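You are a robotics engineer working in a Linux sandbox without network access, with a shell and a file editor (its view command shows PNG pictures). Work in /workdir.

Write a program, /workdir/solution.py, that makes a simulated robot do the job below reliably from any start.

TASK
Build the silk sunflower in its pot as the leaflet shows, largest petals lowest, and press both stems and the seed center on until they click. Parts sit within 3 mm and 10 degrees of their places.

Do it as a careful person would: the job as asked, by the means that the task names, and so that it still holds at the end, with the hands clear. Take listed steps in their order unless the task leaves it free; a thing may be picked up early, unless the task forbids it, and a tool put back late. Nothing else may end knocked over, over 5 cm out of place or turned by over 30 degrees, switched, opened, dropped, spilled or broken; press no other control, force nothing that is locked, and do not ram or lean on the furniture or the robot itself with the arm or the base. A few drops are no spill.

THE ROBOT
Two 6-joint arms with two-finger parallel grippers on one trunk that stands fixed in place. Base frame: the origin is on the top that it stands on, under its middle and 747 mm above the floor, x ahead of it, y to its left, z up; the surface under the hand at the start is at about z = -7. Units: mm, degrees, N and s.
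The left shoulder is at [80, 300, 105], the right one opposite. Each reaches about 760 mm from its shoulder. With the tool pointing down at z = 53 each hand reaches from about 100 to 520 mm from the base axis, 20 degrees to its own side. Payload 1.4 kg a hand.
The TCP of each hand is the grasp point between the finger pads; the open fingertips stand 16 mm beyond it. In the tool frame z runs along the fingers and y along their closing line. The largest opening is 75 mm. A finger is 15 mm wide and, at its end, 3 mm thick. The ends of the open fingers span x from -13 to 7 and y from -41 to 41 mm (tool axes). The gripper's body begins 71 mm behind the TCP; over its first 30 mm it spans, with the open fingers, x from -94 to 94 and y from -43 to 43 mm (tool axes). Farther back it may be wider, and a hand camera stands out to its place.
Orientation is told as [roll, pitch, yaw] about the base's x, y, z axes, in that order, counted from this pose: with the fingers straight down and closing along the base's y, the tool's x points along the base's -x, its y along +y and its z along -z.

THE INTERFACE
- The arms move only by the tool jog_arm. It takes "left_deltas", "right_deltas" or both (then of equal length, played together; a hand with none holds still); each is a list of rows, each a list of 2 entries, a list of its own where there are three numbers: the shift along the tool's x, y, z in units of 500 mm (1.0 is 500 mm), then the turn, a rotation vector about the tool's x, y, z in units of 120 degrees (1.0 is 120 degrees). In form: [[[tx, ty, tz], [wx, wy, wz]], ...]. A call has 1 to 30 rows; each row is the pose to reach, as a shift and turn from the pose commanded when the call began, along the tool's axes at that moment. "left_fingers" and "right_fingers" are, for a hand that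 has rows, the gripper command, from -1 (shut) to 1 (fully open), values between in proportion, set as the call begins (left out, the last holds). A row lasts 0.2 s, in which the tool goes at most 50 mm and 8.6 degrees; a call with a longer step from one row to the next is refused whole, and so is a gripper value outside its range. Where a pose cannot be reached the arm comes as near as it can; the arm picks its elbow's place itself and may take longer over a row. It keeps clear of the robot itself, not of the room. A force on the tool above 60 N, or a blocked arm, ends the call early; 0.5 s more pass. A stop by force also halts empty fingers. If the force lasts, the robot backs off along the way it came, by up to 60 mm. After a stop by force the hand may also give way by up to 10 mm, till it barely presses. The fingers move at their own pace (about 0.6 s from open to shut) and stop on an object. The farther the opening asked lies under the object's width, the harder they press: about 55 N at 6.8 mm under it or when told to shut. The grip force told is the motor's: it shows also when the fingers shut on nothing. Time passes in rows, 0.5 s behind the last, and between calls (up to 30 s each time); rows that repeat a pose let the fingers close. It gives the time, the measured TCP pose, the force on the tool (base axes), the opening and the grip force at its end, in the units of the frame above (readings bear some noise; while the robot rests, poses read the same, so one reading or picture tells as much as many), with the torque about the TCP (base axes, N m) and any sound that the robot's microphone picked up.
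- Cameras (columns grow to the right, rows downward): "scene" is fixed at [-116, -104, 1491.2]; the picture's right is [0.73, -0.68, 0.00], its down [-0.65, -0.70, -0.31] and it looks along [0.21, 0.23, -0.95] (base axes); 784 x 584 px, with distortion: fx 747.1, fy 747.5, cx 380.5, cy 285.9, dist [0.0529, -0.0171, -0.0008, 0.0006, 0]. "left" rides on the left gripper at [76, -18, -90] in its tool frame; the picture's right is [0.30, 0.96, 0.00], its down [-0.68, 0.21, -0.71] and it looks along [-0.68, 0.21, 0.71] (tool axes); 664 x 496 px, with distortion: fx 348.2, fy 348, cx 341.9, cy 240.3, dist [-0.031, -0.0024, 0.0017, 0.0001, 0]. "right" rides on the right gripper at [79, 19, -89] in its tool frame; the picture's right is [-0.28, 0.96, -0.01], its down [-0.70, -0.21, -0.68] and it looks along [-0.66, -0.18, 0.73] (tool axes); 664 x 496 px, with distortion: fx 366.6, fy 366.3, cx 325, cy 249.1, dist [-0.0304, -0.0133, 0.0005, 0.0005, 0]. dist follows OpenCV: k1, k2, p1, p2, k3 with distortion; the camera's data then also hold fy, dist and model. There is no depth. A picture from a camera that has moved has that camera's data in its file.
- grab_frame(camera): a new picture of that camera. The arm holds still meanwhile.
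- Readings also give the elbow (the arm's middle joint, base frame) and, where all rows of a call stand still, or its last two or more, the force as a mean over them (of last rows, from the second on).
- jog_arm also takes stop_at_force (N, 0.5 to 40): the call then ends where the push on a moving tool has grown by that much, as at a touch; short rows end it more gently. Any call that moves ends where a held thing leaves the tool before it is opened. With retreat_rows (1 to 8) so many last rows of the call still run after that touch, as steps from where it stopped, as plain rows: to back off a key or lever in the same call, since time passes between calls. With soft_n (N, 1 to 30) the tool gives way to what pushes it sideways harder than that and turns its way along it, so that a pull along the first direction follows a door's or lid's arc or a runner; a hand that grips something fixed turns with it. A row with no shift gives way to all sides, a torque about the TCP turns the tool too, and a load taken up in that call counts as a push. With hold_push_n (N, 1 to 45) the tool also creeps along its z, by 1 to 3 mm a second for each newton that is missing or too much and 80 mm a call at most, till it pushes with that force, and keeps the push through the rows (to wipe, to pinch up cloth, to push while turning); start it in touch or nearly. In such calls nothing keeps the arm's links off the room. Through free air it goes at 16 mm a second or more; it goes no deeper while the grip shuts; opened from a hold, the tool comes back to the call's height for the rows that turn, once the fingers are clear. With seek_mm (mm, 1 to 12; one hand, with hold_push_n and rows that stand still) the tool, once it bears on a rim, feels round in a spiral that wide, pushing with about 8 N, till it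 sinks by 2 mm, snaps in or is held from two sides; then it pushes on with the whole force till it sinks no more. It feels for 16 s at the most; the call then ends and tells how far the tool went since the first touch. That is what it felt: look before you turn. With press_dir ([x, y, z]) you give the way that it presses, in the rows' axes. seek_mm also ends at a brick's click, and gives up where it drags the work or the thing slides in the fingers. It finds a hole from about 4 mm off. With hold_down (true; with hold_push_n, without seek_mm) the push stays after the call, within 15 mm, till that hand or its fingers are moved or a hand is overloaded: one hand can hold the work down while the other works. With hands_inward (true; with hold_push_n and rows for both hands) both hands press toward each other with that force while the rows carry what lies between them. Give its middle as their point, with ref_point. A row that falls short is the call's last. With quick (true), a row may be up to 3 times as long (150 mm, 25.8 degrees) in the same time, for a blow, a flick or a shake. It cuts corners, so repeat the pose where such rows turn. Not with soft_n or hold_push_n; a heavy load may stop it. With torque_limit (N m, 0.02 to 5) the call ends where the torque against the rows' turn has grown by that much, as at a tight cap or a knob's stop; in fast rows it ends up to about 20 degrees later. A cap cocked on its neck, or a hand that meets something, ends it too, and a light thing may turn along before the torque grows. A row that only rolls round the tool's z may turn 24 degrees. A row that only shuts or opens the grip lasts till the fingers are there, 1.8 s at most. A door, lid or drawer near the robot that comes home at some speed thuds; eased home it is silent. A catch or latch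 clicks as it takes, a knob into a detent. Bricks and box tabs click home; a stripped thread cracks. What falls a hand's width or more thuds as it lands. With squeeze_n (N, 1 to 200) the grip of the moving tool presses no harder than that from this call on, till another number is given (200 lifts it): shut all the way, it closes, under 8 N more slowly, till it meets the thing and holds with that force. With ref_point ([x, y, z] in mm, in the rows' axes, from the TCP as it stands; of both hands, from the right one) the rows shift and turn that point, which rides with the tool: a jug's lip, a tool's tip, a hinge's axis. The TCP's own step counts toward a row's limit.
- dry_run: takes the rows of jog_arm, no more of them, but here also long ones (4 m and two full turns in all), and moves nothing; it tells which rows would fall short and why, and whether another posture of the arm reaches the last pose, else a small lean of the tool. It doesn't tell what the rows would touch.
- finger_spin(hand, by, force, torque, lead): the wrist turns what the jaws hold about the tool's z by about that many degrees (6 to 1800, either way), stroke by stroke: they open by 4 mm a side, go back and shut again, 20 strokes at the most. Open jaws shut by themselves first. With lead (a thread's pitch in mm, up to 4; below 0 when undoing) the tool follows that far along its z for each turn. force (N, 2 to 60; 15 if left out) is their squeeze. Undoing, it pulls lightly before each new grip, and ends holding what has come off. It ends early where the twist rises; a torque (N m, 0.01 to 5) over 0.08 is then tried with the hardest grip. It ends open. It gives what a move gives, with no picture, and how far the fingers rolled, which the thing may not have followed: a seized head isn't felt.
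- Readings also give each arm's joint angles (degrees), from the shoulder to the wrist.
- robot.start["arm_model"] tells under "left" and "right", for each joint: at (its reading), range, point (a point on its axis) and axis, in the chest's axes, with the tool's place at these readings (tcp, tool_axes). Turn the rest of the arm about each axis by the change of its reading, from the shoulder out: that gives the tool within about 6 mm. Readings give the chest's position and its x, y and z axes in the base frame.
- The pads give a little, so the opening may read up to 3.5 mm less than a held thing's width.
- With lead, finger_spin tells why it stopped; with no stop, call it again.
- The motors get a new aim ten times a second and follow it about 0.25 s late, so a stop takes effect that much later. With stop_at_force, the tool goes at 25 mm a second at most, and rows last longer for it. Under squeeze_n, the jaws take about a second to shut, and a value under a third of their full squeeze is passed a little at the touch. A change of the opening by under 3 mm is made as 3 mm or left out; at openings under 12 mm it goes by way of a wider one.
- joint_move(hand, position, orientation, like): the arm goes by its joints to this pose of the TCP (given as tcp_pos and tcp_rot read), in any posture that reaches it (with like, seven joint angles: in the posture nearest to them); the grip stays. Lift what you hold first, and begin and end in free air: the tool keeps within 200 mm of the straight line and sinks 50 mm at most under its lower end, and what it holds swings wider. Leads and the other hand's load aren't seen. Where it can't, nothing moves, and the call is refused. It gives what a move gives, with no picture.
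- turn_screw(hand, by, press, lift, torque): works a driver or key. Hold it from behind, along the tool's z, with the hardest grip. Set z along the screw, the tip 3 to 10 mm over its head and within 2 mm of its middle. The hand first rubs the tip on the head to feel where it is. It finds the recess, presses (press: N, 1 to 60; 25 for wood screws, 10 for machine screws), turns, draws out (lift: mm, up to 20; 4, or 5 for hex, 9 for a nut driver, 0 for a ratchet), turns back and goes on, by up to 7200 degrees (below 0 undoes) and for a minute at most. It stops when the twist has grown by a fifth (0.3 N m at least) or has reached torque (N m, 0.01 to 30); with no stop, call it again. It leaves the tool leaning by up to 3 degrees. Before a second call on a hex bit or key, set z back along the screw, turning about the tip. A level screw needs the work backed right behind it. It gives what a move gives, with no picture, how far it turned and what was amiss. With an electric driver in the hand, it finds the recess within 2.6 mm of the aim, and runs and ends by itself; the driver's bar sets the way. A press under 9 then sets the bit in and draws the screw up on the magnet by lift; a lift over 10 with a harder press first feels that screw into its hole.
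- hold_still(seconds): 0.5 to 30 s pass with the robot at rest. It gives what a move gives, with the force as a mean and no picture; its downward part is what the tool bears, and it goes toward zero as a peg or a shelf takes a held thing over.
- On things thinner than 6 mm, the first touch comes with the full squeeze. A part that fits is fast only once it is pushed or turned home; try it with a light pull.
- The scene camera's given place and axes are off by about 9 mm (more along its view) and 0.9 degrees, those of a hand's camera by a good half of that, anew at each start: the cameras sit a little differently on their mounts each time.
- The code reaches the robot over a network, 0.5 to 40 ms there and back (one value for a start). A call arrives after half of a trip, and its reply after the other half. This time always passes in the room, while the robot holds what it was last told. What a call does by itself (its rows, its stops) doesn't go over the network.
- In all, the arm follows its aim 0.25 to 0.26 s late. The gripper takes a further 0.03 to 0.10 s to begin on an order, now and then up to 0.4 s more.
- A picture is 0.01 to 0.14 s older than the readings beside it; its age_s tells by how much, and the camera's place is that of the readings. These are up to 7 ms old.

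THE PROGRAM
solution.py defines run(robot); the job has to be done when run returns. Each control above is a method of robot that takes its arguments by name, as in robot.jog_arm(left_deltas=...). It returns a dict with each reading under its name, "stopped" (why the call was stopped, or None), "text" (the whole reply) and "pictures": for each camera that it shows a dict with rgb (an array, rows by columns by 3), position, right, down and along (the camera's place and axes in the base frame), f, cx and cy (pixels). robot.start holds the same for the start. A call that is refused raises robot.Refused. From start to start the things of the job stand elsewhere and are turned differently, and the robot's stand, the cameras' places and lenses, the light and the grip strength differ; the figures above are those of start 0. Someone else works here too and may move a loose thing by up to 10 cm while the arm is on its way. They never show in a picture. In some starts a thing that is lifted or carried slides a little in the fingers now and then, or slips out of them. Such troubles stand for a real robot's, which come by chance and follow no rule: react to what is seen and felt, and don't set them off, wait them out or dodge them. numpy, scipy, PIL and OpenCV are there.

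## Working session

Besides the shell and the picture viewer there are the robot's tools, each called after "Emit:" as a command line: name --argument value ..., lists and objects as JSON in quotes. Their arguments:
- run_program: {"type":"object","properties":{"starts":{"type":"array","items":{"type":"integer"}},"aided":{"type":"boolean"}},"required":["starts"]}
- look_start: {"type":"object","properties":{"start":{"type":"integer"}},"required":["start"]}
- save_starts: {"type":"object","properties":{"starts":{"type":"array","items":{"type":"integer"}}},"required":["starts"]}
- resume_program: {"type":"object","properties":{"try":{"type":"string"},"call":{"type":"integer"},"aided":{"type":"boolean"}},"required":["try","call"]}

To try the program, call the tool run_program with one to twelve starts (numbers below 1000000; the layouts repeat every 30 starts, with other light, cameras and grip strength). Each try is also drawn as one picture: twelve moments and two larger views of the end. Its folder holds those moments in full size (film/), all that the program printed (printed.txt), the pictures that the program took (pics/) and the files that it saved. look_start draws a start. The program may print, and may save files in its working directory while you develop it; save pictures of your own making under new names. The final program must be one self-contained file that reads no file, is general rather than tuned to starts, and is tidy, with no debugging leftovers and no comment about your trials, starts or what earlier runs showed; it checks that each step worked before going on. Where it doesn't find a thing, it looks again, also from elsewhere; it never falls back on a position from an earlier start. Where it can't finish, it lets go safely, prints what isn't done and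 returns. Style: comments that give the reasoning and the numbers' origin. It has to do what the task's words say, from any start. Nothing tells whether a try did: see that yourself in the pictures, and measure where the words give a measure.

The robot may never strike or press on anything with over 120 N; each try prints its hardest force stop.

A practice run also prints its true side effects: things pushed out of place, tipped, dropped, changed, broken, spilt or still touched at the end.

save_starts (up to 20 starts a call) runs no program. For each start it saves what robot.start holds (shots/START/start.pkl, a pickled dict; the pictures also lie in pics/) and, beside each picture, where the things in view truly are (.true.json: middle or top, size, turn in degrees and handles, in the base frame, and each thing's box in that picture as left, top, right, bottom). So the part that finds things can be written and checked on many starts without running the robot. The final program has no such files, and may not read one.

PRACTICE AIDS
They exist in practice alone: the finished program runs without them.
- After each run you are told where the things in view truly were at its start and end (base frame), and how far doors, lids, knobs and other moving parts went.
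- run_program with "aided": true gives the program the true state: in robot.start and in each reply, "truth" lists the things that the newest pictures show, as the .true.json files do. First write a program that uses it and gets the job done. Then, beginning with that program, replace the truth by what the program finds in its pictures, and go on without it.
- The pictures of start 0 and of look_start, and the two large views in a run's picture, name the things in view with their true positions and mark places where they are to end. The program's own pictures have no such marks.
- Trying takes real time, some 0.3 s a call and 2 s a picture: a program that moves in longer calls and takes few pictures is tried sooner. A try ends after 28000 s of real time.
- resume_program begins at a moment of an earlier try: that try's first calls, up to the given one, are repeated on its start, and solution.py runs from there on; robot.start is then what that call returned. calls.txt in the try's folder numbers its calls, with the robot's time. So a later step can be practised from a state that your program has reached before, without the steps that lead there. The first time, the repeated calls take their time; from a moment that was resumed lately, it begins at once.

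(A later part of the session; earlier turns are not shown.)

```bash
        return View(self.robot.grab_frame(camera="scene")["pictures"]["scene"])


E
cat > dev/src/72_look.py <<'E'
# ---------------------------------------------------------------------------------------------
# Close looks
# ---------------------------------------------------------------------------------------------
GOOD_SHARE = 0.42  # a part in plain sight shows 50 to 90 % of its edges, a wrong place under 25 %


class Missing(Trouble):
    """A thing is not where it was thought to be."""

    def __init__(self, thing):
        super().__init__("the %s is not where it was" % thing.kind.name)
        self.thing = thing


def view_posture(arm, middle, size, distance, elevation, before=(), without=()):
    """A posture whose camera has a free sight of a point, from another side than the views `before`.

    `size` is how far the sight has to be free to its sides and up and down.
    """
    rng, count, (eye, axes) = arm.rig.rng, 3000, arm.mount
    yaws = arm.heading(middle) + rng.uniform(-100, 100, count)
    R = tool_axes(yaws, rng.uniform(-15, 50, count))
    flat = rng.uniform([-0.8, -0.6], [0.8, 0.4], (count, 2))
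    away = distance * rng.uniform(0.9, 1.0 + rng.uniform(0, 1.2, count))
    p = middle - (R @ (eye + away[:, None] * unit(np.c_[flat, np.ones(count)]) @ axes.T)[..., None])[..., 0]
    q, room = arm.solve(p, R)
    places = p + R @ eye
    across = unit(np.cross(middle - places, UP))
    keys = middle + np.stack([a * size[0] * across + b * size[1] * UP for a in (1, -1) for b in (1, 0, -1)], 1)
    local = (keys - p[:, None]) @ R
    seen = (local - eye) @ axes
    good = (room > 4) & np.all(np.abs(seen[..., :2]) < [0.84, 0.62] * seen[..., 2:], (1, 2))
    good &= ~behind_fingers(eye, local, FULL_OPENING if arm.held is None else arm.width, 3.0).any(1)
    slope = np.degrees(np.arcsin(unit(places - middle)[:, 2]))
    score = (-3 * away / distance - np.abs(slope - elevation) / 15 - norm(flat) - np.abs(yaws - arm.heading(middle)) / 90
             - norm((q - arm.q) * JOINT_STRIDE) / 500)
    if before:
        apart = np.array([norm(unit(places - middle) - unit(view.place - middle)) for view in before]).min(0)
        score += 6 * np.minimum(apart, 0.8)
    best = np.flatnonzero(good & (slope > 3))
    best = best[np.argsort(-score[best])]
    load, solids = arm.load(), arm.rig.solids(arm, without)
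    for chunk in np.array_split(best, len(best) // 60 + 1):
        if not len(chunk):
            break
        free = arm.gaps(q[chunk], arm.hand(FULL_OPENING if arm.held is None else 0.0)) > 16
        rays = unit(local[chunk] - eye)
        past = norm(np.cross(rays[:, :, None], load[:, :3] - eye)) - load[:, 3] - 3
        free &= np.all((past > 0) | (rays @ (load[:, :3] - eye).T < 0), (1, 2))
        shares = np.linspace(0.05, 0.95, 19)[:, None, None]
        sight = keys[chunk][:, None, [1, 4]] * (1 - shares) + places[chunk][:, None, None] * shares
        free &= np.min([solid.distance(sight).min((1, 2)) for solid in solids], 0) > 0
        if free.any():
            return q[chunk[free.argmax()]]
    raise Trouble("no place to look from")


def fit_thing(thing, views, search, loose=5.0, sizing=0.0):
    spread = [loose, loose, loose, thing.lean, thing.lean, 0, sizing]
    upright = turn([0, 0, thing.facing])
    return fit_model(thing.kind.model.above(-thing.shown), views, thing.p, upright, thing.scale, spread, search)


def facing_in(thing, views, around=180.0):
    """The turn about its axis (degrees) that best lays a leaf's or the bow's marks on its colour."""
    turns = np.arange(-around, around + 0.5, 1.0)
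    marks = thing.kind.marks
    points = thing.p + thing.scale * marks[:, :3] @ (thing.R @ turn(np.multiply.outer(turns, UP))).transpose(0, 2, 1)
    score = 0.0
    for view in views:
        coloured = np.clip(thing.kind.model.tint(colours_at(view, view.pixels(points))) / 0.15 - 0.7, 0, 1)
        score = score + ((coloured - 0.5) * view.shows(points) * marks[:, 3]).sum(1)
    return turns[np.argmax(ndimage.gaussian_filter1d(score, 1.5))]


def measure(arm, thing, count=2, sizing=0.0):
    """Look at a thing from `count` sides and put it where the pictures show it."""
    rig, kind = arm.rig, thing.kind
    half = min(thing.shown, 60.0) / 2 if kind is not POT else 4.0
    size = (45.0 if kind is POT else 26.0 if kind is SEED else 14.0), half + 3
    distance = 165.0 if kind is POT else 140.0
    tried, good = [], []
    while len(good) < count:
        if len(tried) - len(good) >= (3 if good else 2):
            raise Missing(thing)
        q = view_posture(arm, thing.on_axis(half), size, distance, 25.0 if kind in STEMS else 45.0, tried, [thing])
        arm.travel(q, FULL_OPENING if arm.held is None else None)
        tried.append(arm.look())
        fit = fit_thing(thing, good + tried[-1:], 8.0 if good else 18.0, sizing=sizing)
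        if fit.share > GOOD_SHARE:
            good.append(tried[-1])
            thing.p, thing.R, thing.scale = fit.p, fit.R, fit.scale
    if kind.marks is not None:
        thing.R = thing.R @ turn([0, 0, facing_in(thing, good)])
    return good


E
cat > dev/src/80_pick.py <<'E'
# ---------------------------------------------------------------------------------------------
# Gripping. The closing line is always level. The arm reaches high or far only with its fingers
# leaning forward, and a part keeps that lean from the table to the flower.
# ---------------------------------------------------------------------------------------------
LEANS, BEARINGS = np.arange(0.0, 51, 5), np.arange(0.0, 360, 10)
TIP_CORNER = np.array([5.9, 0.0, 15.5])  # the lowest corner of a leaning fingertip
SPARE_OPENING = 16.0
HARD_PRESS = 42.0  # N; push fits take up to 38


def grip_pose(thing, yaw, lean):
    """The tool pose that has the thing's axis on the pads, a little ahead of their lowest corner."""
    R = tool_axes(yaw, lean)
    corner = thing.on_axis(thing.kind.depth) - level(yaw) * (5.9 - np.asarray(lean)[..., None] / 12)
    return corner - R @ TIP_CORNER, R


def strongest_press(arm, q, spot):
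    """The force straight down (N) at which the motors' aim would reach a joint stop."""
    offsets, motors = push_offsets(arm.side, q, spot, -UP) + 1e-9, arm.reading_for(q)
    return ((np.where(offsets > 0, RANGES[:, 1], RANGES[:, 0]) - motors) / offsets).min(-1)


def ease(arm, thing, rise, without, pressing=False):
    """For each lean and bearing, how well the arm holds the thing there and `rise` higher; good if > 0."""
    leans, yaws = (a.ravel() for a in np.meshgrid(LEANS, BEARINGS + thing.facing, indexing="ij"))
    p, R = grip_pose(thing, yaws, leans)
    q, room = zip(*(arm.solve(p + z * UP, R) for z in (0, rise / 2, rise)))
    score = np.minimum(np.min(room, 0) - 2.5, 8.0)
    hand = hand_balls(thing.kind.width + SPARE_OPENING, arm.told_mount[0])
    for postures in q:
        open_ = np.flatnonzero(score > 0)
        if len(open_):
            score[open_] = np.minimum(score[open_], (arm.gaps(postures[open_], hand, without) - SAFE_GAP) * 2)
    # Upright fingers straight ahead of the arm are stiffest and best calibrated.
    score *= 1 - 0.3 * np.abs(wrap(yaws - arm.heading(thing.p))) / 180 - 0.3 * np.abs(leans - 15) / 35
    if pressing:
        spot = ((thing.p - p)[:, None] @ R)[:, 0]
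        score *= np.clip(strongest_press(arm, q[0], spot) / HARD_PRESS, 0.1, 1)
    return score.reshape(len(LEANS), len(BEARINGS))


def best_grip(kind, here, there):
    """From two tables of ease: the score, the lean, and the bearings at the two places."""
    if kind.grips is None:
        both = np.minimum(here.max(1), there.max(1))
        row = both.argmax()
        return both[row], LEANS[row], BEARINGS[here[row].argmax()], BEARINGS[there[row].argmax()]
    both = np.where(np.isin(BEARINGS, np.mod(kind.grips, 360)), np.minimum(here, there), -1.0)
    row, column = np.unravel_index(both.argmax(), both.shape)
    return both[row, column], LEANS[row], BEARINGS[column], BEARINGS[column]


def lift_for(kind):
    """How far a thing is lifted straight up: a stem has to leave its 29 mm hole in the block."""
    return 42.0 if kind in STEMS else 35.0


def pick(arm, thing, yaw, lean):
    rig, kind = arm.rig, thing.kind
    width = kind.width * thing.scale
    p, R = grip_pose(thing, yaw, lean)
    arm.travel(arm.reach(p + lift_for(kind) * UP, R), width + 2 * SPARE_OPENING, without=[thing] * (kind in STEMS))
    for height in (lift_for(kind), 0.0):
        # It may have been moved while the hand was on its way, so look once more at each stop.
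        spot = R.T @ (thing.p - p)
        if height == 0.0:
            arm.line(p + 14 * UP, R, opening=width + SPARE_OPENING)
            arm.centre(spot, thing.p + 12 * UP, 0.8)
            if not arm.creep(spot, thing.p, 3.0) and arm.point(spot)[2] > thing.p[2] + 2.5:
                arm.line(p + lift_for(kind) * UP, R)
                raise Missing(thing)
        fit = fit_model(kind.model.above(-thing.shown), [arm.look()], thing.p, thing.R, thing.scale,
                        [0.6, 0.6, 0.3, 0.2, 0.2, 0, 0], 3.0)
        if fit.share < 0.3 or norm(fit.p - thing.p) > 2.5:
            arm.line(p + lift_for(kind) * UP, R)
            raise Missing(thing)
    thing.p = fit.p
    arm.fingers(0.0, 200.0 if kind in (LOWER, UPPER, SEED) else 30.0)
    if not -4.5 < arm.width - width < 2.0:
        arm.fingers(width + SPARE_OPENING)
        arm.line(p + lift_for(kind) * UP, R)
        raise Missing(thing)
    p, R = arm.pose
    rig.loose.remove(thing)
    arm.held = held = thing.moved(-R.T @ p, R.T)
    held.p[1] -= held.on_axis(kind.depth)[1]  # the pads have centred it
    if kind in STEMS:
        arm.creep(held.on_axis(kind.length), thing.on_axis(kind.length) + 32 * thing.R[:, 2], 4.0, 0.5)
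    arm.line(p + lift_for(kind) * UP, R)
    check_hold(arm)


def check_hold(arm):
    """See how the part sits in the fingers."""
    held, view = arm.held, arm.look()
    there = held.moved(*view.tool)
    fit = fit_model(held.kind.model, [view], there.p, there.R, held.scale, [0.7, 0.7, 0.7, 1.0, 1.0, 0, 0], 3.0, 0.0)
    if fit.share < 0.25:
        raise Trouble("the %s is not in the fingers as it was" % held.kind.name)
    p, R = view.tool
    held.p, held.R = R.T @ (fit.p - p), R.T @ fit.R


def let_go(arm, rise):
    """Open the fingers and draw the hand straight up; gives the part as it was left."""
    thing = arm.held.moved(*arm.pose)
    arm.fingers(thing.kind.width * thing.scale + SPARE_OPENING)
    arm.held = None
    p, R = arm.pose
    arm.line(p + rise * UP, R)
    return thing


E
cat > dev/src/85_build.py <<'E'
# ---------------------------------------------------------------------------------------------
# Building
# ---------------------------------------------------------------------------------------------
HOVER = 9.0  # between a part and its peg before the last approach
# How deep the parts that click go over their pegs, or the lower stem into the pot.
CLICK_DEPTH = {LOWER: 28.3, UPPER: 13.6, SEED: 10.0}


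def peg_of(rig):
    """What the next part goes onto."""
    return [thing for thing in rig.flower if thing.kind in (POT, *STEMS)][-1]


def seat_of(rig, kind, facing=0.0):
    """The next part as it should sit, and how far it goes down from the top of its peg."""
    peg, below = peg_of(rig), rig.flower[-1]
    if kind in CLICK_DEPTH:
        depth = CLICK_DEPTH[kind]
    elif below is peg:
        depth = 61.0 if peg.kind is LOWER else 54.0  # down to the stem's shoulder
    else:
        depth = (peg.p[2] - below.p[2]) / rig.scale
    return Thing(kind, peg.on_axis(depth - kind.length), turn([0, 0, facing]), rig.scale), depth * rig.scale


def upright_pose(arm, yaw, lean, top):
    """The tool pose near this bearing and lean that holds the part upright with its top at `top`."""
    R = tool_axes(yaw, lean)
    R = swing(R @ arm.held.R[:, 2], UP) @ R
    return top - R @ arm.held.p, R


def enter(arm, end, mouth, depth):
    """Bring the held part's lower end over a peg's tip (or into a hole) and `depth` past it."""
    rings = [np.zeros(3)] * 2 + [radius * level(a) for radius, step in ((1.3, 90), (2.6, 45))
                                 for a in range(0, 360, step)]
    for aside in rings:
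        arm.centre(end, mouth + aside + 4 * UP)
        if arm.creep(end, mouth + aside - depth * UP, 1.5):
            return
        arm.relax()
        p, R = arm.pose
        arm.line(p + mouth + 6 * UP - arm.point(end), R)
    raise Trouble("the %s does not go on" % arm.held.kind.name)


def press(arm, spot):
    """Push straight down, harder and harder, until it clicks."""
    rig, heard = arm.rig, arm.rig.clicks
    arm.relax()
    for force in np.arange(4.0, HARD_PRESS + 1, 3.0):
        aim = arm.reading + push_offsets(arm.side, arm.q, spot, -force * UP)
        arm.drive([np.clip(aim, RANGES[:, 0], RANGES[:, 1])], 0.5)
        print("   press", force, arm.force.round(1), arm.point(spot).round(1), rig.clicks - heard)
        if rig.clicks > heard:
            break
    arm.relax()
    return rig.clicks > heard


def add(rig, thing, facing=0.0):
    kind = thing.kind
    seat, depth = seat_of(rig, kind, facing)
    pegs = [part for part in rig.flower if part.kind in STEMS]

    def plan(arm):
        return best_grip(kind, ease(arm, thing, lift_for(kind), [thing]),
                         ease(arm, seat, depth + HOVER, pegs, kind in CLICK_DEPTH))

    arm = rig.use(max(rig.arms, key=lambda a: plan(a)[0]))
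    measure(arm, thing)
    score, lean, here, there = plan(arm)
    print(kind.name, arm.name, "score %.1f lean %d" % (score, lean), wrap(here + thing.facing), wrap(there + facing))
    if score <= 0:
        raise Trouble("no grip")
    pick(arm, thing, here + thing.facing, lean)
    peg = peg_of(rig)
    before = peg.p.copy()
    measure(arm, peg)
    print("   peg moved", (peg.p - before).round(2))
    seat, depth = seat_of(rig, kind, facing)
    arm.travel(arm.reach(*upright_pose(arm, there + facing, lean, seat.p + (depth + HOVER) * UP)), without=[peg])
    check_hold(arm)
    end = arm.held.on_axis(kind.length)
    enter(arm, end, peg.p, 5.0)
    goal = seat.on_axis(kind.length)
    arm.creep(end, goal + 6 * UP, 4.0, 0.8)
    done = arm.creep(end, goal - 3 * UP, 2.0, 0.8)
    print("   down", done, (arm.point(end) - goal).round(1), arm.force, "clicks", rig.clicks)
    if kind in CLICK_DEPTH:
        press(arm, end)
        print("   pressed", (arm.point(end) - goal).round(1))
    else:
        arm.relax()
    placed = let_go(arm, depth + HOVER)
    rig.flower.append(placed)
    if kind in STEMS:
        placed.shown, placed.lean = (60.0 if kind is LOWER else 70.0), 0.5
    else:
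        placed.lean = 2.0
        peg.shown = (peg.p[2] - placed.p[2]) / rig.scale - 1
    measure(arm, placed)
    print("   sits", (placed.p - seat.p).round(1), "lean %.1f" % np.degrees(np.arccos(placed.R[2, 2])), "facing %.0f" % wrap(placed.facing - facing))
E
cat > dev/devkit.py <<'E'
import pickle, json, time, os, traceback
DEBUG = {}
class Tap:
    """records every call"""
    def __init__(s, robot): s.r=robot; s.start=robot.start; s.Refused=robot.Refused; s.n=0; s.tag=''; s.log=[('start',{},robot.start,'')]; s.truth={}
    def __getattr__(s, name):
        f=getattr(s.r,name)
        def call(**kw):
            rep=f(**kw); s.n+=1; s.log.append((name,kw,{k:v for k,v in rep.items() if k!='pictures'},s.tag))
            extra=[l for l in rep['text'].split('\n') if name=='jog_arm' and not l.startswith(('t:','left_','right_','chest','left joints','right joints'))]
            if extra: print('   [%d]'%s.n,extra)
            return rep
        return call
def truth_things(rig):
    T=rig.robot.start['truth']; pot=[t for t in T if 'planter' in t['name']][0];rig.table=pot['foot_top_z'][0]+2;s=pot['size'][0]/100
    K={'planter':POT,'lower':LOWER,'upper':UPPER,'bow':BOW,'silk leaf':LEAF,'calyx':CALYX,'large':LARGE,'middle':MIDDLE,'small':SMALL,'seed':SEED}
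    for t in T:
        c=np.array(t['centre']);sz=np.array(t['size']);R=turn([0,0,t['yaw']])
        if t['name']=='leaflet':
            rig.fixed['leaflet']=Box(c-R[:,1]*32,R@turn([-27,0,0]),[sz[0]/2+15,20,sz[2]*.57]);rig.fixed['back']=Box(c+R[:,1]*32,R@turn([27,0,0]),[sz[0]/2+15,20,sz[2]*.57])
        elif t['name']=='stem block': rig.fixed['block']=Box(c+2*UP,R,sz/2+[3,3,0])
        for n,k in K.items():
            if n in t['name']:
                p=at_height(c,rig.table+k.tall*s)-(40*s*R[:,0] if k is LEAF else -15.5*s*R[:,1] if k is BOW else 0)
                (rig.flower if k is POT else rig.loose).append(Thing(k,p,R,s))
def overlay(v,model,f,half=None,k=3,size=240,centre=None):
    R=f.R*f.scale;c=v.pixels(f.p if centre is None else centre);half=half or size/k/2;k=size/half/2
    M=np.array([[-k,0,size/2+k*c[0]],[0,-k,size/2+k*c[1]]]) if v.arm else np.array([[k,0,size/2-k*c[0]],[0,k,size/2-k*c[1]]])
    im=cv2.warpAffine(np.ascontiguousarray(v.rgb[...,::-1]),M,(size,size),flags=cv2.INTER_CUBIC);im=(255*(im/255.)**.8).astype('u1')
    for e in model.edges(np.linalg.solve(R,v.place-f.p)):
        if not len(e.points): continue
        e=e.keep(v.shows(f.p+e.points@R.T))
        if not len(e.points): continue
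        px,n=e.drawn(v,f.p,R);w,s=nearest_edges(v,px,n,e.tint,2.)
        for a,g in zip(px,s):
            a=M@np.r_[a,1];cv2.circle(im,(int(a[0]*16),int(a[1]*16)),10,(255,255,255) if g>.25 else (255,0,255),-1,shift=4)
    cv2.putText(im,' '.join('%.2f'%s for s in f.shares),(2,12),0,.4,(0,0,255))
    return im
def hook(robot):
    """log fits and views"""
    G=globals();fm=G['fit_model'];DEBUG.update(ims=[],views=[],fits=[])
    def fit(model,views,p,R,scale,spread,*a,**k):
        f=fm(model,views,p,R,scale,spread,*a,**k);v=views[-1];low=max(model.lowest,model.profile[-1,1]);big=max(model.profile[:,0].max()*1.5,-low*.65,20)
        im=overlay(v,model,f,half=big*v.zoom(f.p),centre=f.p+f.R[:,2]*low/2,size=200);cv2.putText(im,'%d:%d'%(len(DEBUG['ims']),robot.n),(2,196),0,.4,(0,0,255));DEBUG['ims'].append(im)
        DEBUG['fits'].append((robot.n,[x.index for x in views],p,R,scale,spread,a,k,model.profile,model.lowest))
        print('      fit#%d [%d]'%(len(DEBUG['ims'])-1,robot.n),'shares',np.round(f.shares,2),'moved',(f.p-p).round(2),'turn',turn_of(R.T@f.R).round(1),'scale %.3f'%f.scale);return f
    G['fit_model']=fit;init=View.__init__
    def vinit(s,picture,arm=None):
        init(s,picture,arm);s.index=len(DEBUG['views']);DEBUG['views'].append(dict(picture=picture,arm=arm and arm.name,play=arm and s.play,width=arm and s.width,call=robot.n,tag=robot.tag))
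    View.__init__=vinit
def dump(robot,rig):
    pickle.dump(dict(log=robot.log,views=DEBUG['views'],fits=DEBUG['fits'],cal=[(a.offset,a.tilt,a.sag,a.mount) for a in rig.arms],specks=DEBUG.get('specks')),open('dump.pkl','wb'))
    ims=DEBUG['ims']
    for k in range(0,len(ims),48):
        x=ims[k:k+48];x+=[x[0]*0]*(-len(x)%8);cv2.imwrite('fits%d.jpg'%(k//48),np.vstack([np.hstack(x[i:i+8]) for i in range(0,len(x),8)]))
E
cat > dev/e6.py <<'E'
def run(robot):
    np.set_printoptions(suppress=True,precision=2,linewidth=200)
    robot=Tap(robot);hook(robot); rig=Rig(robot); truth_things(rig); rng=np.random.default_rng(2)
    try:
        for a in rig.arms:
            p,R=a.pose; a.line(p-40*level(a.heading(p))+50*UP,tool_axes(a.heading(p),10)); a.travel(a.rest)
        views=[];C=np.array([570,-50,120.])
        for a in rig.arms:
            n=0;robot.tag='cal';rig.use(a)
            while n<16:
                p=np.array([rng.uniform(170,380),rng.uniform(-400,400),rng.uniform(150,320)])
                if a.side*p[1]<-120: continue
                y=bearing_of(C-p)+rng.uniform(-35,35)
                q,room=a.solve(p,tool_axes(y,rng.uniform(-5,50))@turn([rng.uniform(-20,20),0,rng.uniform(-30,30)]))
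                if room<6 or a.gaps(q,a.hand())[0]<45: continue
                a.travel(q,margin=40); views.append(a.look()); n+=1
        DEBUG['specks']=calibrate(rig.arms,views); print(DEBUG['x'].round(2),np.median(DEBUG['err']));robot.tag=''
        pot=rig.flower[0];a=rig.use(min(rig.arms,key=lambda a:norm(a.foot-pot.p)));p0=pot.p.copy();measure(a,pot,3,.03);rig.scale=pot.scale;rig.table=pot.p[2]-POT.tall*rig.scale
        for t in rig.loose: t.p=t.p+pot.p-p0;t.scale=rig.scale
        rig.fixed['block'].middle+=pot.p-p0
        for kind,facing in ((LOWER,0),(BOW,-90),(LEAF,-80),(LEAF,90),(UPPER,0),(CALYX,0),(LARGE,0),(MIDDLE,0),(SMALL,0),(SEED,0)):
            add(rig,[t for t in rig.loose if t.kind is kind][0],facing)
        for a in rig.arms: rig.use(a)
    except Exception: traceback.print_exc(limit=-3)
    finally: dump(robot,rig)
E
python3 - <<'E'
s=open('/workdir/dev/off.py').read()
s=s[:s.index("def overlay(")]
s=s.replace("a.take_up_play(poses);","J=inverse(a.side,*map(np.array,zip(*poses)))\n                    for q in J: a.play=np.where(np.abs(J[-1]-q)>1.5,PLAY*np.sign(q-J[-1]),a.play)\n                    ")
s+='''
def load(run):
    d=pickle.load(open(run+'/dump.pkl','rb'));rig=Rig(types.SimpleNamespace(start=d['log'][0][2]));V=[]
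    for a,x in zip(rig.arms,d['cal']): a.offset,a.tilt,a.sag,a.mount=x
    for r in d['views']:
        a=r['arm'] and rig.arms[list(SIDES).index(r['arm'])]
        if a: a.play,a.width=r['play'],r['width']
        v=View(r['picture'],a);v.tag,v.call=r['tag'],r['call'];V.append(v)
    return rig,V,d
'''
open('/workdir/dev/off.py','w').write(s)
E
cat > dev/t.py <<'E'
exec(open('/workdir/dev/off.py').read())
def start_rig(k):
    st=pickle.load(open(f'shots/{k}/start.pkl','rb'));T={}
    for f in glob.glob(f'shots/{k}/pics/*.true.json'):
        j=json.load(open(f));j=j if isinstance(j,list) else j[[x for x in j if isinstance(j[x],list)][0]]
        for t in j: T[t['name'],tuple(t['centre'])]=t
    st['truth']=list(T.values());rig=Rig(types.SimpleNamespace(start=st));truth_things(rig);rig.scale=rig.flower[0].scale;return rig
if __name__=='__main__':
  for k in range(30):
    rig=start_rig(k);out=[]
    for kind,facing in ((LOWER,0),(BOW,-90),(LEAF,-80),(LEAF,90),(UPPER,0),(CALYX,0),(LARGE,0),(MIDDLE,0),(SMALL,0),(SEED,0)):
        th=[t for t in rig.loose if t.kind is kind];seat,depth=seat_of(rig,kind,facing)
        if th:
            th=th[0];pegs=[p for p in rig.flower if p.kind in STEMS]
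            E=[(ease(a,th,lift_for(kind),[th]),ease(a,seat,depth+HOVER,pegs,kind in CLICK_DEPTH)) for a in rig.arms];P=[best_grip(kind,*e) for e in E];i=np.argmax([p[0] for p in P])
            out.append('%s%3.1f/%2d'%('LR'[i],P[i][0],P[i][1]) if P[i][0]>0 else 'x%3.0f,%2.0f'%(max(max(best_grip(kind,e[0],e[0])[0],-9) for e in E),max(max(best_grip(kind,e[1],e[1])[0],-9) for e in E)));rig.loose.remove(th)
        else: out.append('   ?   ')
        rig.flower.append(seat)
    print('%2d'%k,rig.flower[0].p[:2],' '.join(out))
E
cp dev/t.py dev/feas.py; time python3 dev/feas.py
```

```text
 0 [311. 184.] L7.9/15 R5.5/35 x  1, 4 L5.9/35 R5.4/40 x -3, 7 L6.3/25 L7.3/25 L0.1/45 R3.3/45
 1 [143. -56.] R8.0/15 L7.8/15 R2.9/45 R6.3/30 R7.6/20 x -0, 7 L6.6/30 L1.5/45 L5.3/35 R3.7/40
 2 [228.  43.] L8.0/15 x  6, 8 x  4, 7 R1.7/45 R7.6/20 x -0, 7 L4.8/40 L6.4/30 L5.7/30 R5.4/45
 3 [ 201. -193.] R7.5/15 R4.9/30 R0.7/40 R6.9/10 R7.6/20 L2.9/45 L6.1/40 L1.8/45 L5.8/40 x  0, 6
 4 [179.  -5.] R8.0/15 R7.2/15 R4.6/15 R1.3/35 R7.6/20 x -0, 7 R6.8/25 L2.7/45 x -0, 7 R1.4/45
 5 [288. 319.] L7.7/15 x  6, 2 L4.1/30 x  2, 7 L7.6/20 L5.0/40 L4.9/40 L6.7/30 x -1, 7 L4.8/35
 6 [168. 143.] R8.0/15 R7.3/20 R6.3/25 R6.9/30 R7.1/25 x -0, 7 L5.8/35 L6.6/35 L6.0/35 R6.2/35
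 7 [295. 157.] L8.0/15 L7.4/15 R1.4/45 L6.1/30 R5.1/45 x -1, 7 L4.3/40 L7.0/25 x -5, 7 L7.0/25
 8 [150. -92.] L8.0/15 R7.4/15 R6.8/20 R2.9/30 R7.6/20 x -3, 7 L6.8/30 L6.5/30 L6.3/30 R5.0/35
 9 [299. 207.] L8.0/15 R6.0/40 L4.2/40 x  3, 8 L7.6/20 x -0, 7 L5.5/35 L6.9/25 x -3, 7 L6.8/25
10 [316.  76.] R7.9/15 x  6, 7 L3.7/40 x  2, 8 L7.8/15 R4.4/40 L6.8/25 L1.8/45 L0.6/45 R6.3/30
11 [298. -79.] R8.0/15 R7.3/15 R3.6/40 R2.2/ 0 R8.0/15 x -0, 7 L4.6/40 L4.6/40 R7.2/25 R3.3/40
12 [175.  70.] R8.0/15 x  1, 8 L6.7/20 R1.7/30 L7.8/15 x -0, 7 L6.0/35 L7.3/25 x -4, 7 R5.9/35
13 [321.  51.] L8.0/15 L6.6/25 L3.6/40 x  6, 8 L7.6/20 x -0, 7 R6.9/30 L6.9/30 L0.7/45 R5.4/35
14 [264. 260.] L7.7/15 L2.4/25 L2.8/15 L3.4/40 L7.6/20 x -3, 7 L4.2/40 L6.5/30 L4.2/40 L5.2/30
15 [153.  45.] L8.0/15 R7.4/15 R5.3/45 L3.0/40 L7.6/20 x -0, 7 L6.5/25 L6.6/30 L2.2/45 R6.0/35
16 [270. 147.] L7.9/15 R7.1/25 R1.9/45 L6.1/30 L7.8/15 x -3, 7 L6.7/25 L6.9/25 L2.4/45 L3.0/30
17 [324. 226.] L7.9/15 L0.2/45 L1.9/20 L5.9/30 L7.9/15 L6.8/25 L3.2/40 L4.7/40 x -2, 7 L5.8/35
18 [274. 163.] L8.0/15 R4.1/30 R5.0/40 L4.3/40 L7.5/20 x -0, 7 L6.7/25 L6.9/30 L0.9/45 L6.5/30
19 [226. -13.] R8.0/15 R7.2/15 x  2, 6 R4.5/30 R8.0/15 x -3, 7 L5.1/40 x -0, 7 x -0, 7 R3.6/40
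20 [184. 193.] L7.5/15 x  7, 7 R5.6/45 L2.0/40 L7.3/25 x -7, 7 L5.9/35 L1.9/45 L0.8/45 R6.0/40
21 [273.  26.] R7.6/20 R6.9/15 R3.6/40 x  2, 8 R7.6/20 R6.2/35 L3.9/40 L4.8/40 x -0, 7 R6.6/25
22 [319. 160.] L8.0/15 x  7, 7 R3.8/40 L2.4/45 L7.6/20 x -0, 7 L5.4/45 L6.8/30 L4.7/40 L6.9/30
23 [302. 201.] L8.0/15 R5.6/40 x  5, 4 L4.2/40 L7.6/20 x -6, 7 L6.9/25 L6.9/25 L2.8/40 L2.6/35
24 [ 263. -206.] R7.9/15 x  8, 7 R5.0/35 R0.5/45 R7.5/20 x -0, 7 R5.3/35 x -0, 7 R6.4/30 R4.0/40
25 [322. 280.] L7.9/15 L3.5/15 L2.6/30 L5.7/35 L7.6/20 x -1, 7 L6.6/30 L7.3/25 L1.6/45 L2.7/40
26 [ 118. -110.] L8.0/15 x -1, 8 R4.5/35 R2.1/20 R7.6/20 x -0, 7 L4.7/40 L0.7/45 L6.1/40 R3.6/40
27 [147. -41.] R8.0/15 x  8, 8 R3.5/40 R6.2/30 R8.0/15 x -2, 7 L6.5/30 L7.0/25 x -1, 7 x -0, 7
28 [293. 108.] L8.0/15 x  7, 7 R2.3/45 L0.2/ 0 L7.4/20 x -0, 7 L5.6/35 x -2, 7 L1.4/45 L6.6/30
29 [334. 105.] L7.9/15 x  6, 7 L3.5/40 L0.0/15 R5.4/40 x -3, 7 L3.3/40 L6.9/25 L1.9/45 L6.7/30
real	0m34.963s
user	0m33.442s
sys	0m1.089s
```

```bash
cd /workdir; ls; ls dev dev/src runs; wc -l dev/src/*.py; cat dev/build.sh; cat dev/src/10_math.py dev/src/20_kin.py dev/src/30_room.py
```

```text
dev
pics
runs
shots
solution.py
start0
viz
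dev:
ba0.py
ba1.py
build.sh
devkit.py
dims.py
e1.py
e2.py
e3.py
e4.py
e5.py
e6.py
feas.py
fing.py
fit0.py
fit1.py
fit2.py
fit3.py
kin0.py
lib0.py
mont.py
off.py
plot.py
src
t.py
t2.py
tile.py
tr.py

dev/src:
10_math.py
20_kin.py
30_room.py
40_arm.py
50_view.py
60_calib.py
62_edges.py
64_parts.py
70_rig.py
72_look.py
80_pick.py
85_build.py

runs:
002_start1
004_start0
005_start0
006_start0
006_start13
007_start0
008_start0
009_start0
010_start0
010_start1
011_start12
011_start14
011_start25
011_start27
011_start5
011_start9
012_start0
013_start14
014_start14
015_start14
   60 dev/src/10_math.py
   86 dev/src/20_kin.py
  135 dev/src/30_room.py
  181 dev/src/40_arm.py
   93 dev/src/50_view.py
  125 dev/src/60_calib.py
  189 dev/src/62_edges.py
   99 dev/src/64_parts.py
   39 dev/src/70_rig.py
   97 dev/src/72_look.py
  114 dev/src/80_pick.py
  103 dev/src/85_build.py
 1321 total
#!/bin/bash
cd /workdir; cat dev/devkit.py dev/src/[1-8]*.py $1 > solution.py
import cv2
import numpy as np
from scipy import ndimage, sparse
from scipy.optimize import least_squares
from scipy.spatial.transform import Rotation

UP = np.array([0.0, 0.0, 1.0])
TOOL_DOWN = np.diag([-1.0, 1.0, -1.0])  # tool axes at roll = pitch = yaw = 0


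class Trouble(Exception):
    """A step did not work out; the message says what was seen or felt."""


def turn(degrees):
    """Rotation matrix (or matrices) of a rotation vector in degrees."""
    return Rotation.from_rotvec(np.radians(np.asarray(degrees, float))).as_matrix()


def turn_of(matrix):
    return np.degrees(Rotation.from_matrix(matrix).as_rotvec())


def unit(v):
    return v / np.maximum(np.linalg.norm(v, axis=-1, keepdims=True), 1e-9)


def norm(v):
    return np.linalg.norm(v, axis=-1)


def wrap(degrees):
    return (degrees + 180.0) % 360.0 - 180.0


def level(bearing):
    """Level unit vector(s) at a bearing in degrees."""
    a = np.radians(bearing)
    return np.stack([np.cos(a), np.sin(a), 0 * a], -1)


def bearing_of(v):
    return np.degrees(np.arctan2(v[..., 1], v[..., 0]))


def at_height(p, z):
    return np.array([p[0], p[1], z], float)


def tool_axes(yaw, lean):
    """Fingers swung from straight down toward the bearing `yaw`; the closing line stays level."""
    return turn(np.multiply.outer(yaw, UP)) @ turn(np.multiply.outer(lean, [0, -1, 0])) @ TOOL_DOWN


def swing(a, b):
    """The shortest turn that takes the unit vector a to b."""
    axis = np.cross(a, b)
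    return turn(unit(axis) * np.degrees(np.arctan2(norm(axis), a @ b)))


# ---------------------------------------------------------------------------------------------
# Arm geometry. Lengths and ranges are those of robot.start["arm_model"], turned to the posture
# with the upper arm upright and the tool pointing down. The left arm mirrors the right one.
# ---------------------------------------------------------------------------------------------
SIDES = {"left": 1.0, "right": -1.0}
REAL_JOINTS = [0, 1, 3, 4, 5, 6]  # the third of the seven readings is a dummy
UPRIGHT = np.array([0.0, 0.0, 90.0, 90.0, 90.0, 0.0])
RANGES = np.array([[-148, 173], [-88, 118], [18, 175], [-88, 88], [2, 178], [-118, 118]], float)
LINKS = np.array([[0, 0, 64], [20, 0, 41], [0, 0, 264], [245, 0, 60], [0, 0, -74], [0, 0, 0]], float)
WRIST_TO_TCP = np.array([44.0, 0.0, 166.3])  # tool axes
STIFFNESS = np.array([80.0, 80, 80, 10, 10, 10])  # N m per radian, from the torque told against the lag


def foot_of(side):
    return np.array([60.0, 300.0 * side, 0.0])


def chain(side, q):
    """Joint origins, joint axes, link frames and the tool pose for rows of joint angles."""
    q = np.atleast_2d(q)
    axes = np.array([[0, 0, -side], [0, 1, 0], [0, 1, 0], [0, 1, 0], [side, 0, 0], [0, 0, side]], float)
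    p, R = np.tile(foot_of(side), (len(q), 1)), np.eye(3)[None]
    origins, frames = [], []
    for link, axis, angle in zip(LINKS, axes, (q - UPRIGHT).T):
        p = p + R @ link
        R = R @ turn(angle[:, None] * axis)
        origins.append(p)
        frames.append(R)
    origins, frames = np.stack(origins, 1), np.stack(frames, 1)
    R = R @ TOOL_DOWN
    return origins, np.einsum("nkij,kj->nki", frames, axes), frames, p + R @ WRIST_TO_TCP, R


def forward(side, q):
    p, R = chain(side, q)[3:]
    return (p[0], R[0]) if np.ndim(q) == 1 else (p, R)


def inverse(side, p, R):
    """Joint angles with the elbow up; NaN where out of reach. Axes 5 and 6 cross in the arm's plane."""
    wrist = p - R @ WRIST_TO_TCP - foot_of(side)
    heading = bearing_of(wrist)
    M = turn(np.multiply.outer(-heading, UP)) @ R @ TOOL_DOWN
    pitch, roll = np.arctan2(M[..., 0, 2], M[..., 2, 2]), np.arctan2(M[..., 1, 0], M[..., 1, 1])
    sideways = -np.arcsin(np.clip(M[..., 1, 2], -1, 1))
    shoulder, upper, fore, drop = LINKS[0] + LINKS[1], LINKS[2, 2], LINKS[3], -LINKS[4, 2]
    out = norm(wrist[..., :2]) - shoulder[0] + drop * np.sin(pitch)
    high = wrist[..., 2] - shoulder[2] + drop * np.cos(pitch)
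    span = np.hypot(out, high)
    cosine = (upper ** 2 + span ** 2 - fore @ fore) / (2 * upper * span)
    lift = np.arctan2(out, high) - np.arccos(np.where(np.abs(cosine) <= 1, cosine, np.nan))
    slope = np.arctan2(fore[2], fore[0]) - np.arctan2(high - upper * np.cos(lift), out - upper * np.sin(lift))
    angles = [-side * np.radians(heading), lift, slope - lift, pitch - slope, side * sideways, side * roll]
    return UPRIGHT + np.degrees(np.stack(angles, -1))


def joint_room(q):
    """Degrees left to the nearest joint stop; below zero where the posture is out of reach."""
    return np.nan_to_num(np.minimum(q - RANGES[:, 0], RANGES[:, 1] - q).min(-1), nan=-999.0)


def jacobian(side, q):
    """Shift of the TCP (mm) and turn of the tool (degrees) for one degree of each joint."""
    origins, axes, _, p, _ = chain(side, q)
    return np.vstack([np.radians(np.cross(axes[0], p[0] - origins[0])).T, axes[0].T])


def push_offsets(side, q, spot, force):
    """How far (degrees) the motors must aim past q for the tool point `spot` to push with `force`."""
    origins, axes, _, p, R = chain(side, q)
    moment = np.cross(((p + (R @ spot[..., None])[..., 0])[:, None] - origins) / 1000, force)
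    return np.degrees((moment * axes).sum(2) / STIFFNESS).reshape(np.shape(q))


def gravity_torque(side, q):
    """Torque of the arm's own weight at each joint (N m), from rough link masses."""
    origins, axes, _, _, R = chain(side, q)
    masses = [(1.4, 1, origins[:, 1:3].mean(1)), (1.0, 2, origins[:, 2:4].mean(1)),
              (0.5, 3, origins[:, 4]), (0.9, 5, origins[:, 4] + R @ [5.0, 0.0, 70.0])]
    torque = np.zeros(origins.shape[:2])
    for kg, last, middle in masses:
        moment = np.cross((middle[:, None] - origins) / 1000, -9.8 * kg * UP)
        torque[:, :last + 1] += (moment * axes).sum(2)[:, :last + 1]
    return torque if np.ndim(q) > 1 else torque[0]


# ---------------------------------------------------------------------------------------------
# Keeping clear: the arm is a set of balls, everything else a few simple solids.
# ---------------------------------------------------------------------------------------------
class Post:
    """An upright cylinder."""

    def __init__(self, place, radius, low, high):
        self.place, self.radius, self.low, self.high = np.array(place[:2], float), radius, low, high

    def distance(self, points):
        out = norm(points[..., :2] - self.place) - self.radius
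        over = np.maximum(points[..., 2] - self.high, self.low - points[..., 2])
        return np.hypot(np.maximum(out, 0), np.maximum(over, 0)) + np.minimum(np.maximum(out, over), 0)


class Box:
    def __init__(self, middle, axes, half):
        self.middle, self.axes, self.half = np.array(middle, float), axes, np.array(half, float)

    def distance(self, points):
        out = np.abs((points - self.middle) @ self.axes) - self.half
        return norm(np.maximum(out, 0)) + np.minimum(out.max(-1), 0)


class Balls:
    def __init__(self, middles, radii):
        self.middles, self.radii = middles, radii

    def distance(self, points):
        square = (points ** 2).sum(-1)[..., None] - 2 * points @ self.middles.T + (self.middles ** 2).sum(1)
        return (np.sqrt(np.maximum(square, 0)) - self.radii).min(-1)


# The robot's own fixed parts: the mast between the arms, the arms' feet and foot plates.
STAND = ([Post([0, 0], 62, -20, 130), Post([-15, 0], 50, 130, 900)]
         + [Post(foot_of(side), 48, -20, 135) for side in SIDES.values()]
         + [Box(foot_of(side) + [0, 0, 8], np.eye(3), [38, 102, 16]) for side in SIDES.values()])

# Rows of x, y, z, radius in the tool frame, read off pictures of one hand taken by the other.
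# A finger's y counts outward from its pad. The fingertips have to come close to things, so their
# balls are SAFE_GAP smaller than they are.
SAFE_GAP = 7.0
FINGER_BALLS = np.array([[0, 1.5, 11, -3], [-2, 2, 4, 0], [-5, 3, -5, 3], [-10, 5, -18, 10], [-3, 9, -33, 12],
                         [-28, 8, -30, 13], [-4, 15, -54, 17], [-32, 13, -52, 18], [-60, 12, -56, 17],
                         [-88, 10, -58, 14]], float)
BODY_BALLS = np.array([[x, y, -78, 20] for x in (-10, -44, -80) for y in (-28, 0, 28)]
                      + [[-44, 0, z, 33] for z in (-105, -135, -165)]
                      + [[x, 0, -118 + x / 10, 12] for x in (0, 25, 50)], float)
CAMERA_BALL = np.array([5.0, 0.0, -16.0, 19.0])  # the housing, from the told place of the lens


def hand_balls(opening, camera):
    fingers = [(FINGER_BALLS + [0, opening / 2, 0, 0]) * [1, sign, 1, 1] for sign in (1, -1)]
    return np.vstack([CAMERA_BALL + [*camera, 0], *fingers, BODY_BALLS])


def arm_balls(side, q, hand):
    """Middles (postures, balls, 3) and radii: the hand's balls, then wrist, forearm and upper arm."""
    origins, _, frames, p, R = chain(side, q)
    middles = [p[:, None] + hand[:, :3] @ R.transpose(0, 2, 1),
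               (origins[:, 4] + frames[:, 3] @ [65.0, 0, 0])[:, None], origins[:, 3:4]]
    radii = [hand[:, 3], [40, 45]]
    for start, end, first in ((2, 3, 0.0), (1, 2, 0.4)):
        share = np.linspace(first, 0.85, 5)[:, None]
        middles.append(origins[:, start, None] * (1 - share) + origins[:, end, None] * share)
        radii.append(np.full(5, 42.0))
    return np.concatenate(middles, 1), np.concatenate(radii)


def clearance(side, q, hand, solids, table):
    """Least gap (mm) for each posture."""
    middles, radii = arm_balls(side, q, hand)
    count = len(hand)
    own = norm(middles[:, :count, None] - middles[:, None, -5:]) - radii[:count, None] - radii[-5:]
    middles, radii = middles[:, :-5], radii[:-5]
    gaps = [own.min((1, 2)) + 10,  # the upper arm is slimmer than its balls
            # The robot's own guard stops it well before the camera meets the shoulder.
            Post(foot_of(side), 85, 60, 170).distance(middles[:, 0]) - radii[0],
            (middles[..., 2] - table - radii).min(1)]
    return np.min(gaps + [(solid.distance(middles) - radii).min(1) for solid in solids], 0)


# How far (mm) the hand moves for one degree of each joint, roughly; spaces the checks on a path.
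JOINT_STRIDE = np.array([7.0, 7.0, 6.5, 4.0, 3.0, 2.0])


def between(a, b, stride):
    count = int(norm((b - a) * JOINT_STRIDE) / stride) + 2
    return a + np.linspace(0, 1, count)[:, None] * (b - a)


def find_path(start, goal, gap_at, margin, rng):
    """Joint waypoints that keep `margin`; near an end that has less, as much as that end has."""
    ends = np.array([start, goal])
    end_gaps = np.minimum(gap_at(ends), margin) - 2

    def free(a, b):
        q = between(a, b, 12)
        away = norm((q[:, None] - ends) * JOINT_STRIDE)
        return bool(np.all(gap_at(q) >= np.minimum((end_gaps + 0.15 * away).min(1), margin)))

    if free(start, goal):
        return [goal]
    low = np.maximum(np.minimum(start, goal) - [25, 45, 45, 40, 10, 10], RANGES[:, 0] + 6)
    high = np.minimum(np.maximum(start, goal) + [25, 10, 25, 25, 10, 10], RANGES[:, 1] - 6)
    trees = [[[start]], [[goal]]]  # each node is kept as its way from the root
    for attempt in range(1500):
        grown, other = trees[attempt % 2], trees[1 - attempt % 2]
        aim = rng.uniform(low, high)
        way = min(grown, key=lambda w: norm((w[-1] - aim) * JOINT_STRIDE))
        step = aim - way[-1]
        node = way[-1] + step * min(1.0, rng.uniform(40, 250) / norm(step * JOINT_STRIDE))
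        if not upright_enough(node) or not free(way[-1], node):
            continue
        grown.append(way + [node])
        for meet in sorted(other, key=lambda w: norm((w[-1] - node) * JOINT_STRIDE))[:2]:
            if free(node, meet[-1]):
                path = way + [node] + meet[::-1]
                return straighten(path[::-1] if attempt % 2 else path, free)
    raise Trouble("no clear way for the arm")


def upright_enough(q):
    """The fingers point down or ahead, and the wrist stays in front of the arm's foot."""
    return -15 < 180 - q[1:4].sum() < 70 and (chain(1.0, q * [0, 1, 1, 1, 1, 1])[0][0, 4, 0] > 120)


def straighten(path, free):
    out, here = [], 0
    while here < len(path) - 1:
        here = next(k for k in range(len(path) - 1, here, -1) if k == here + 1 or free(path[here], path[k]))
        out.append(path[here])
    return out
```

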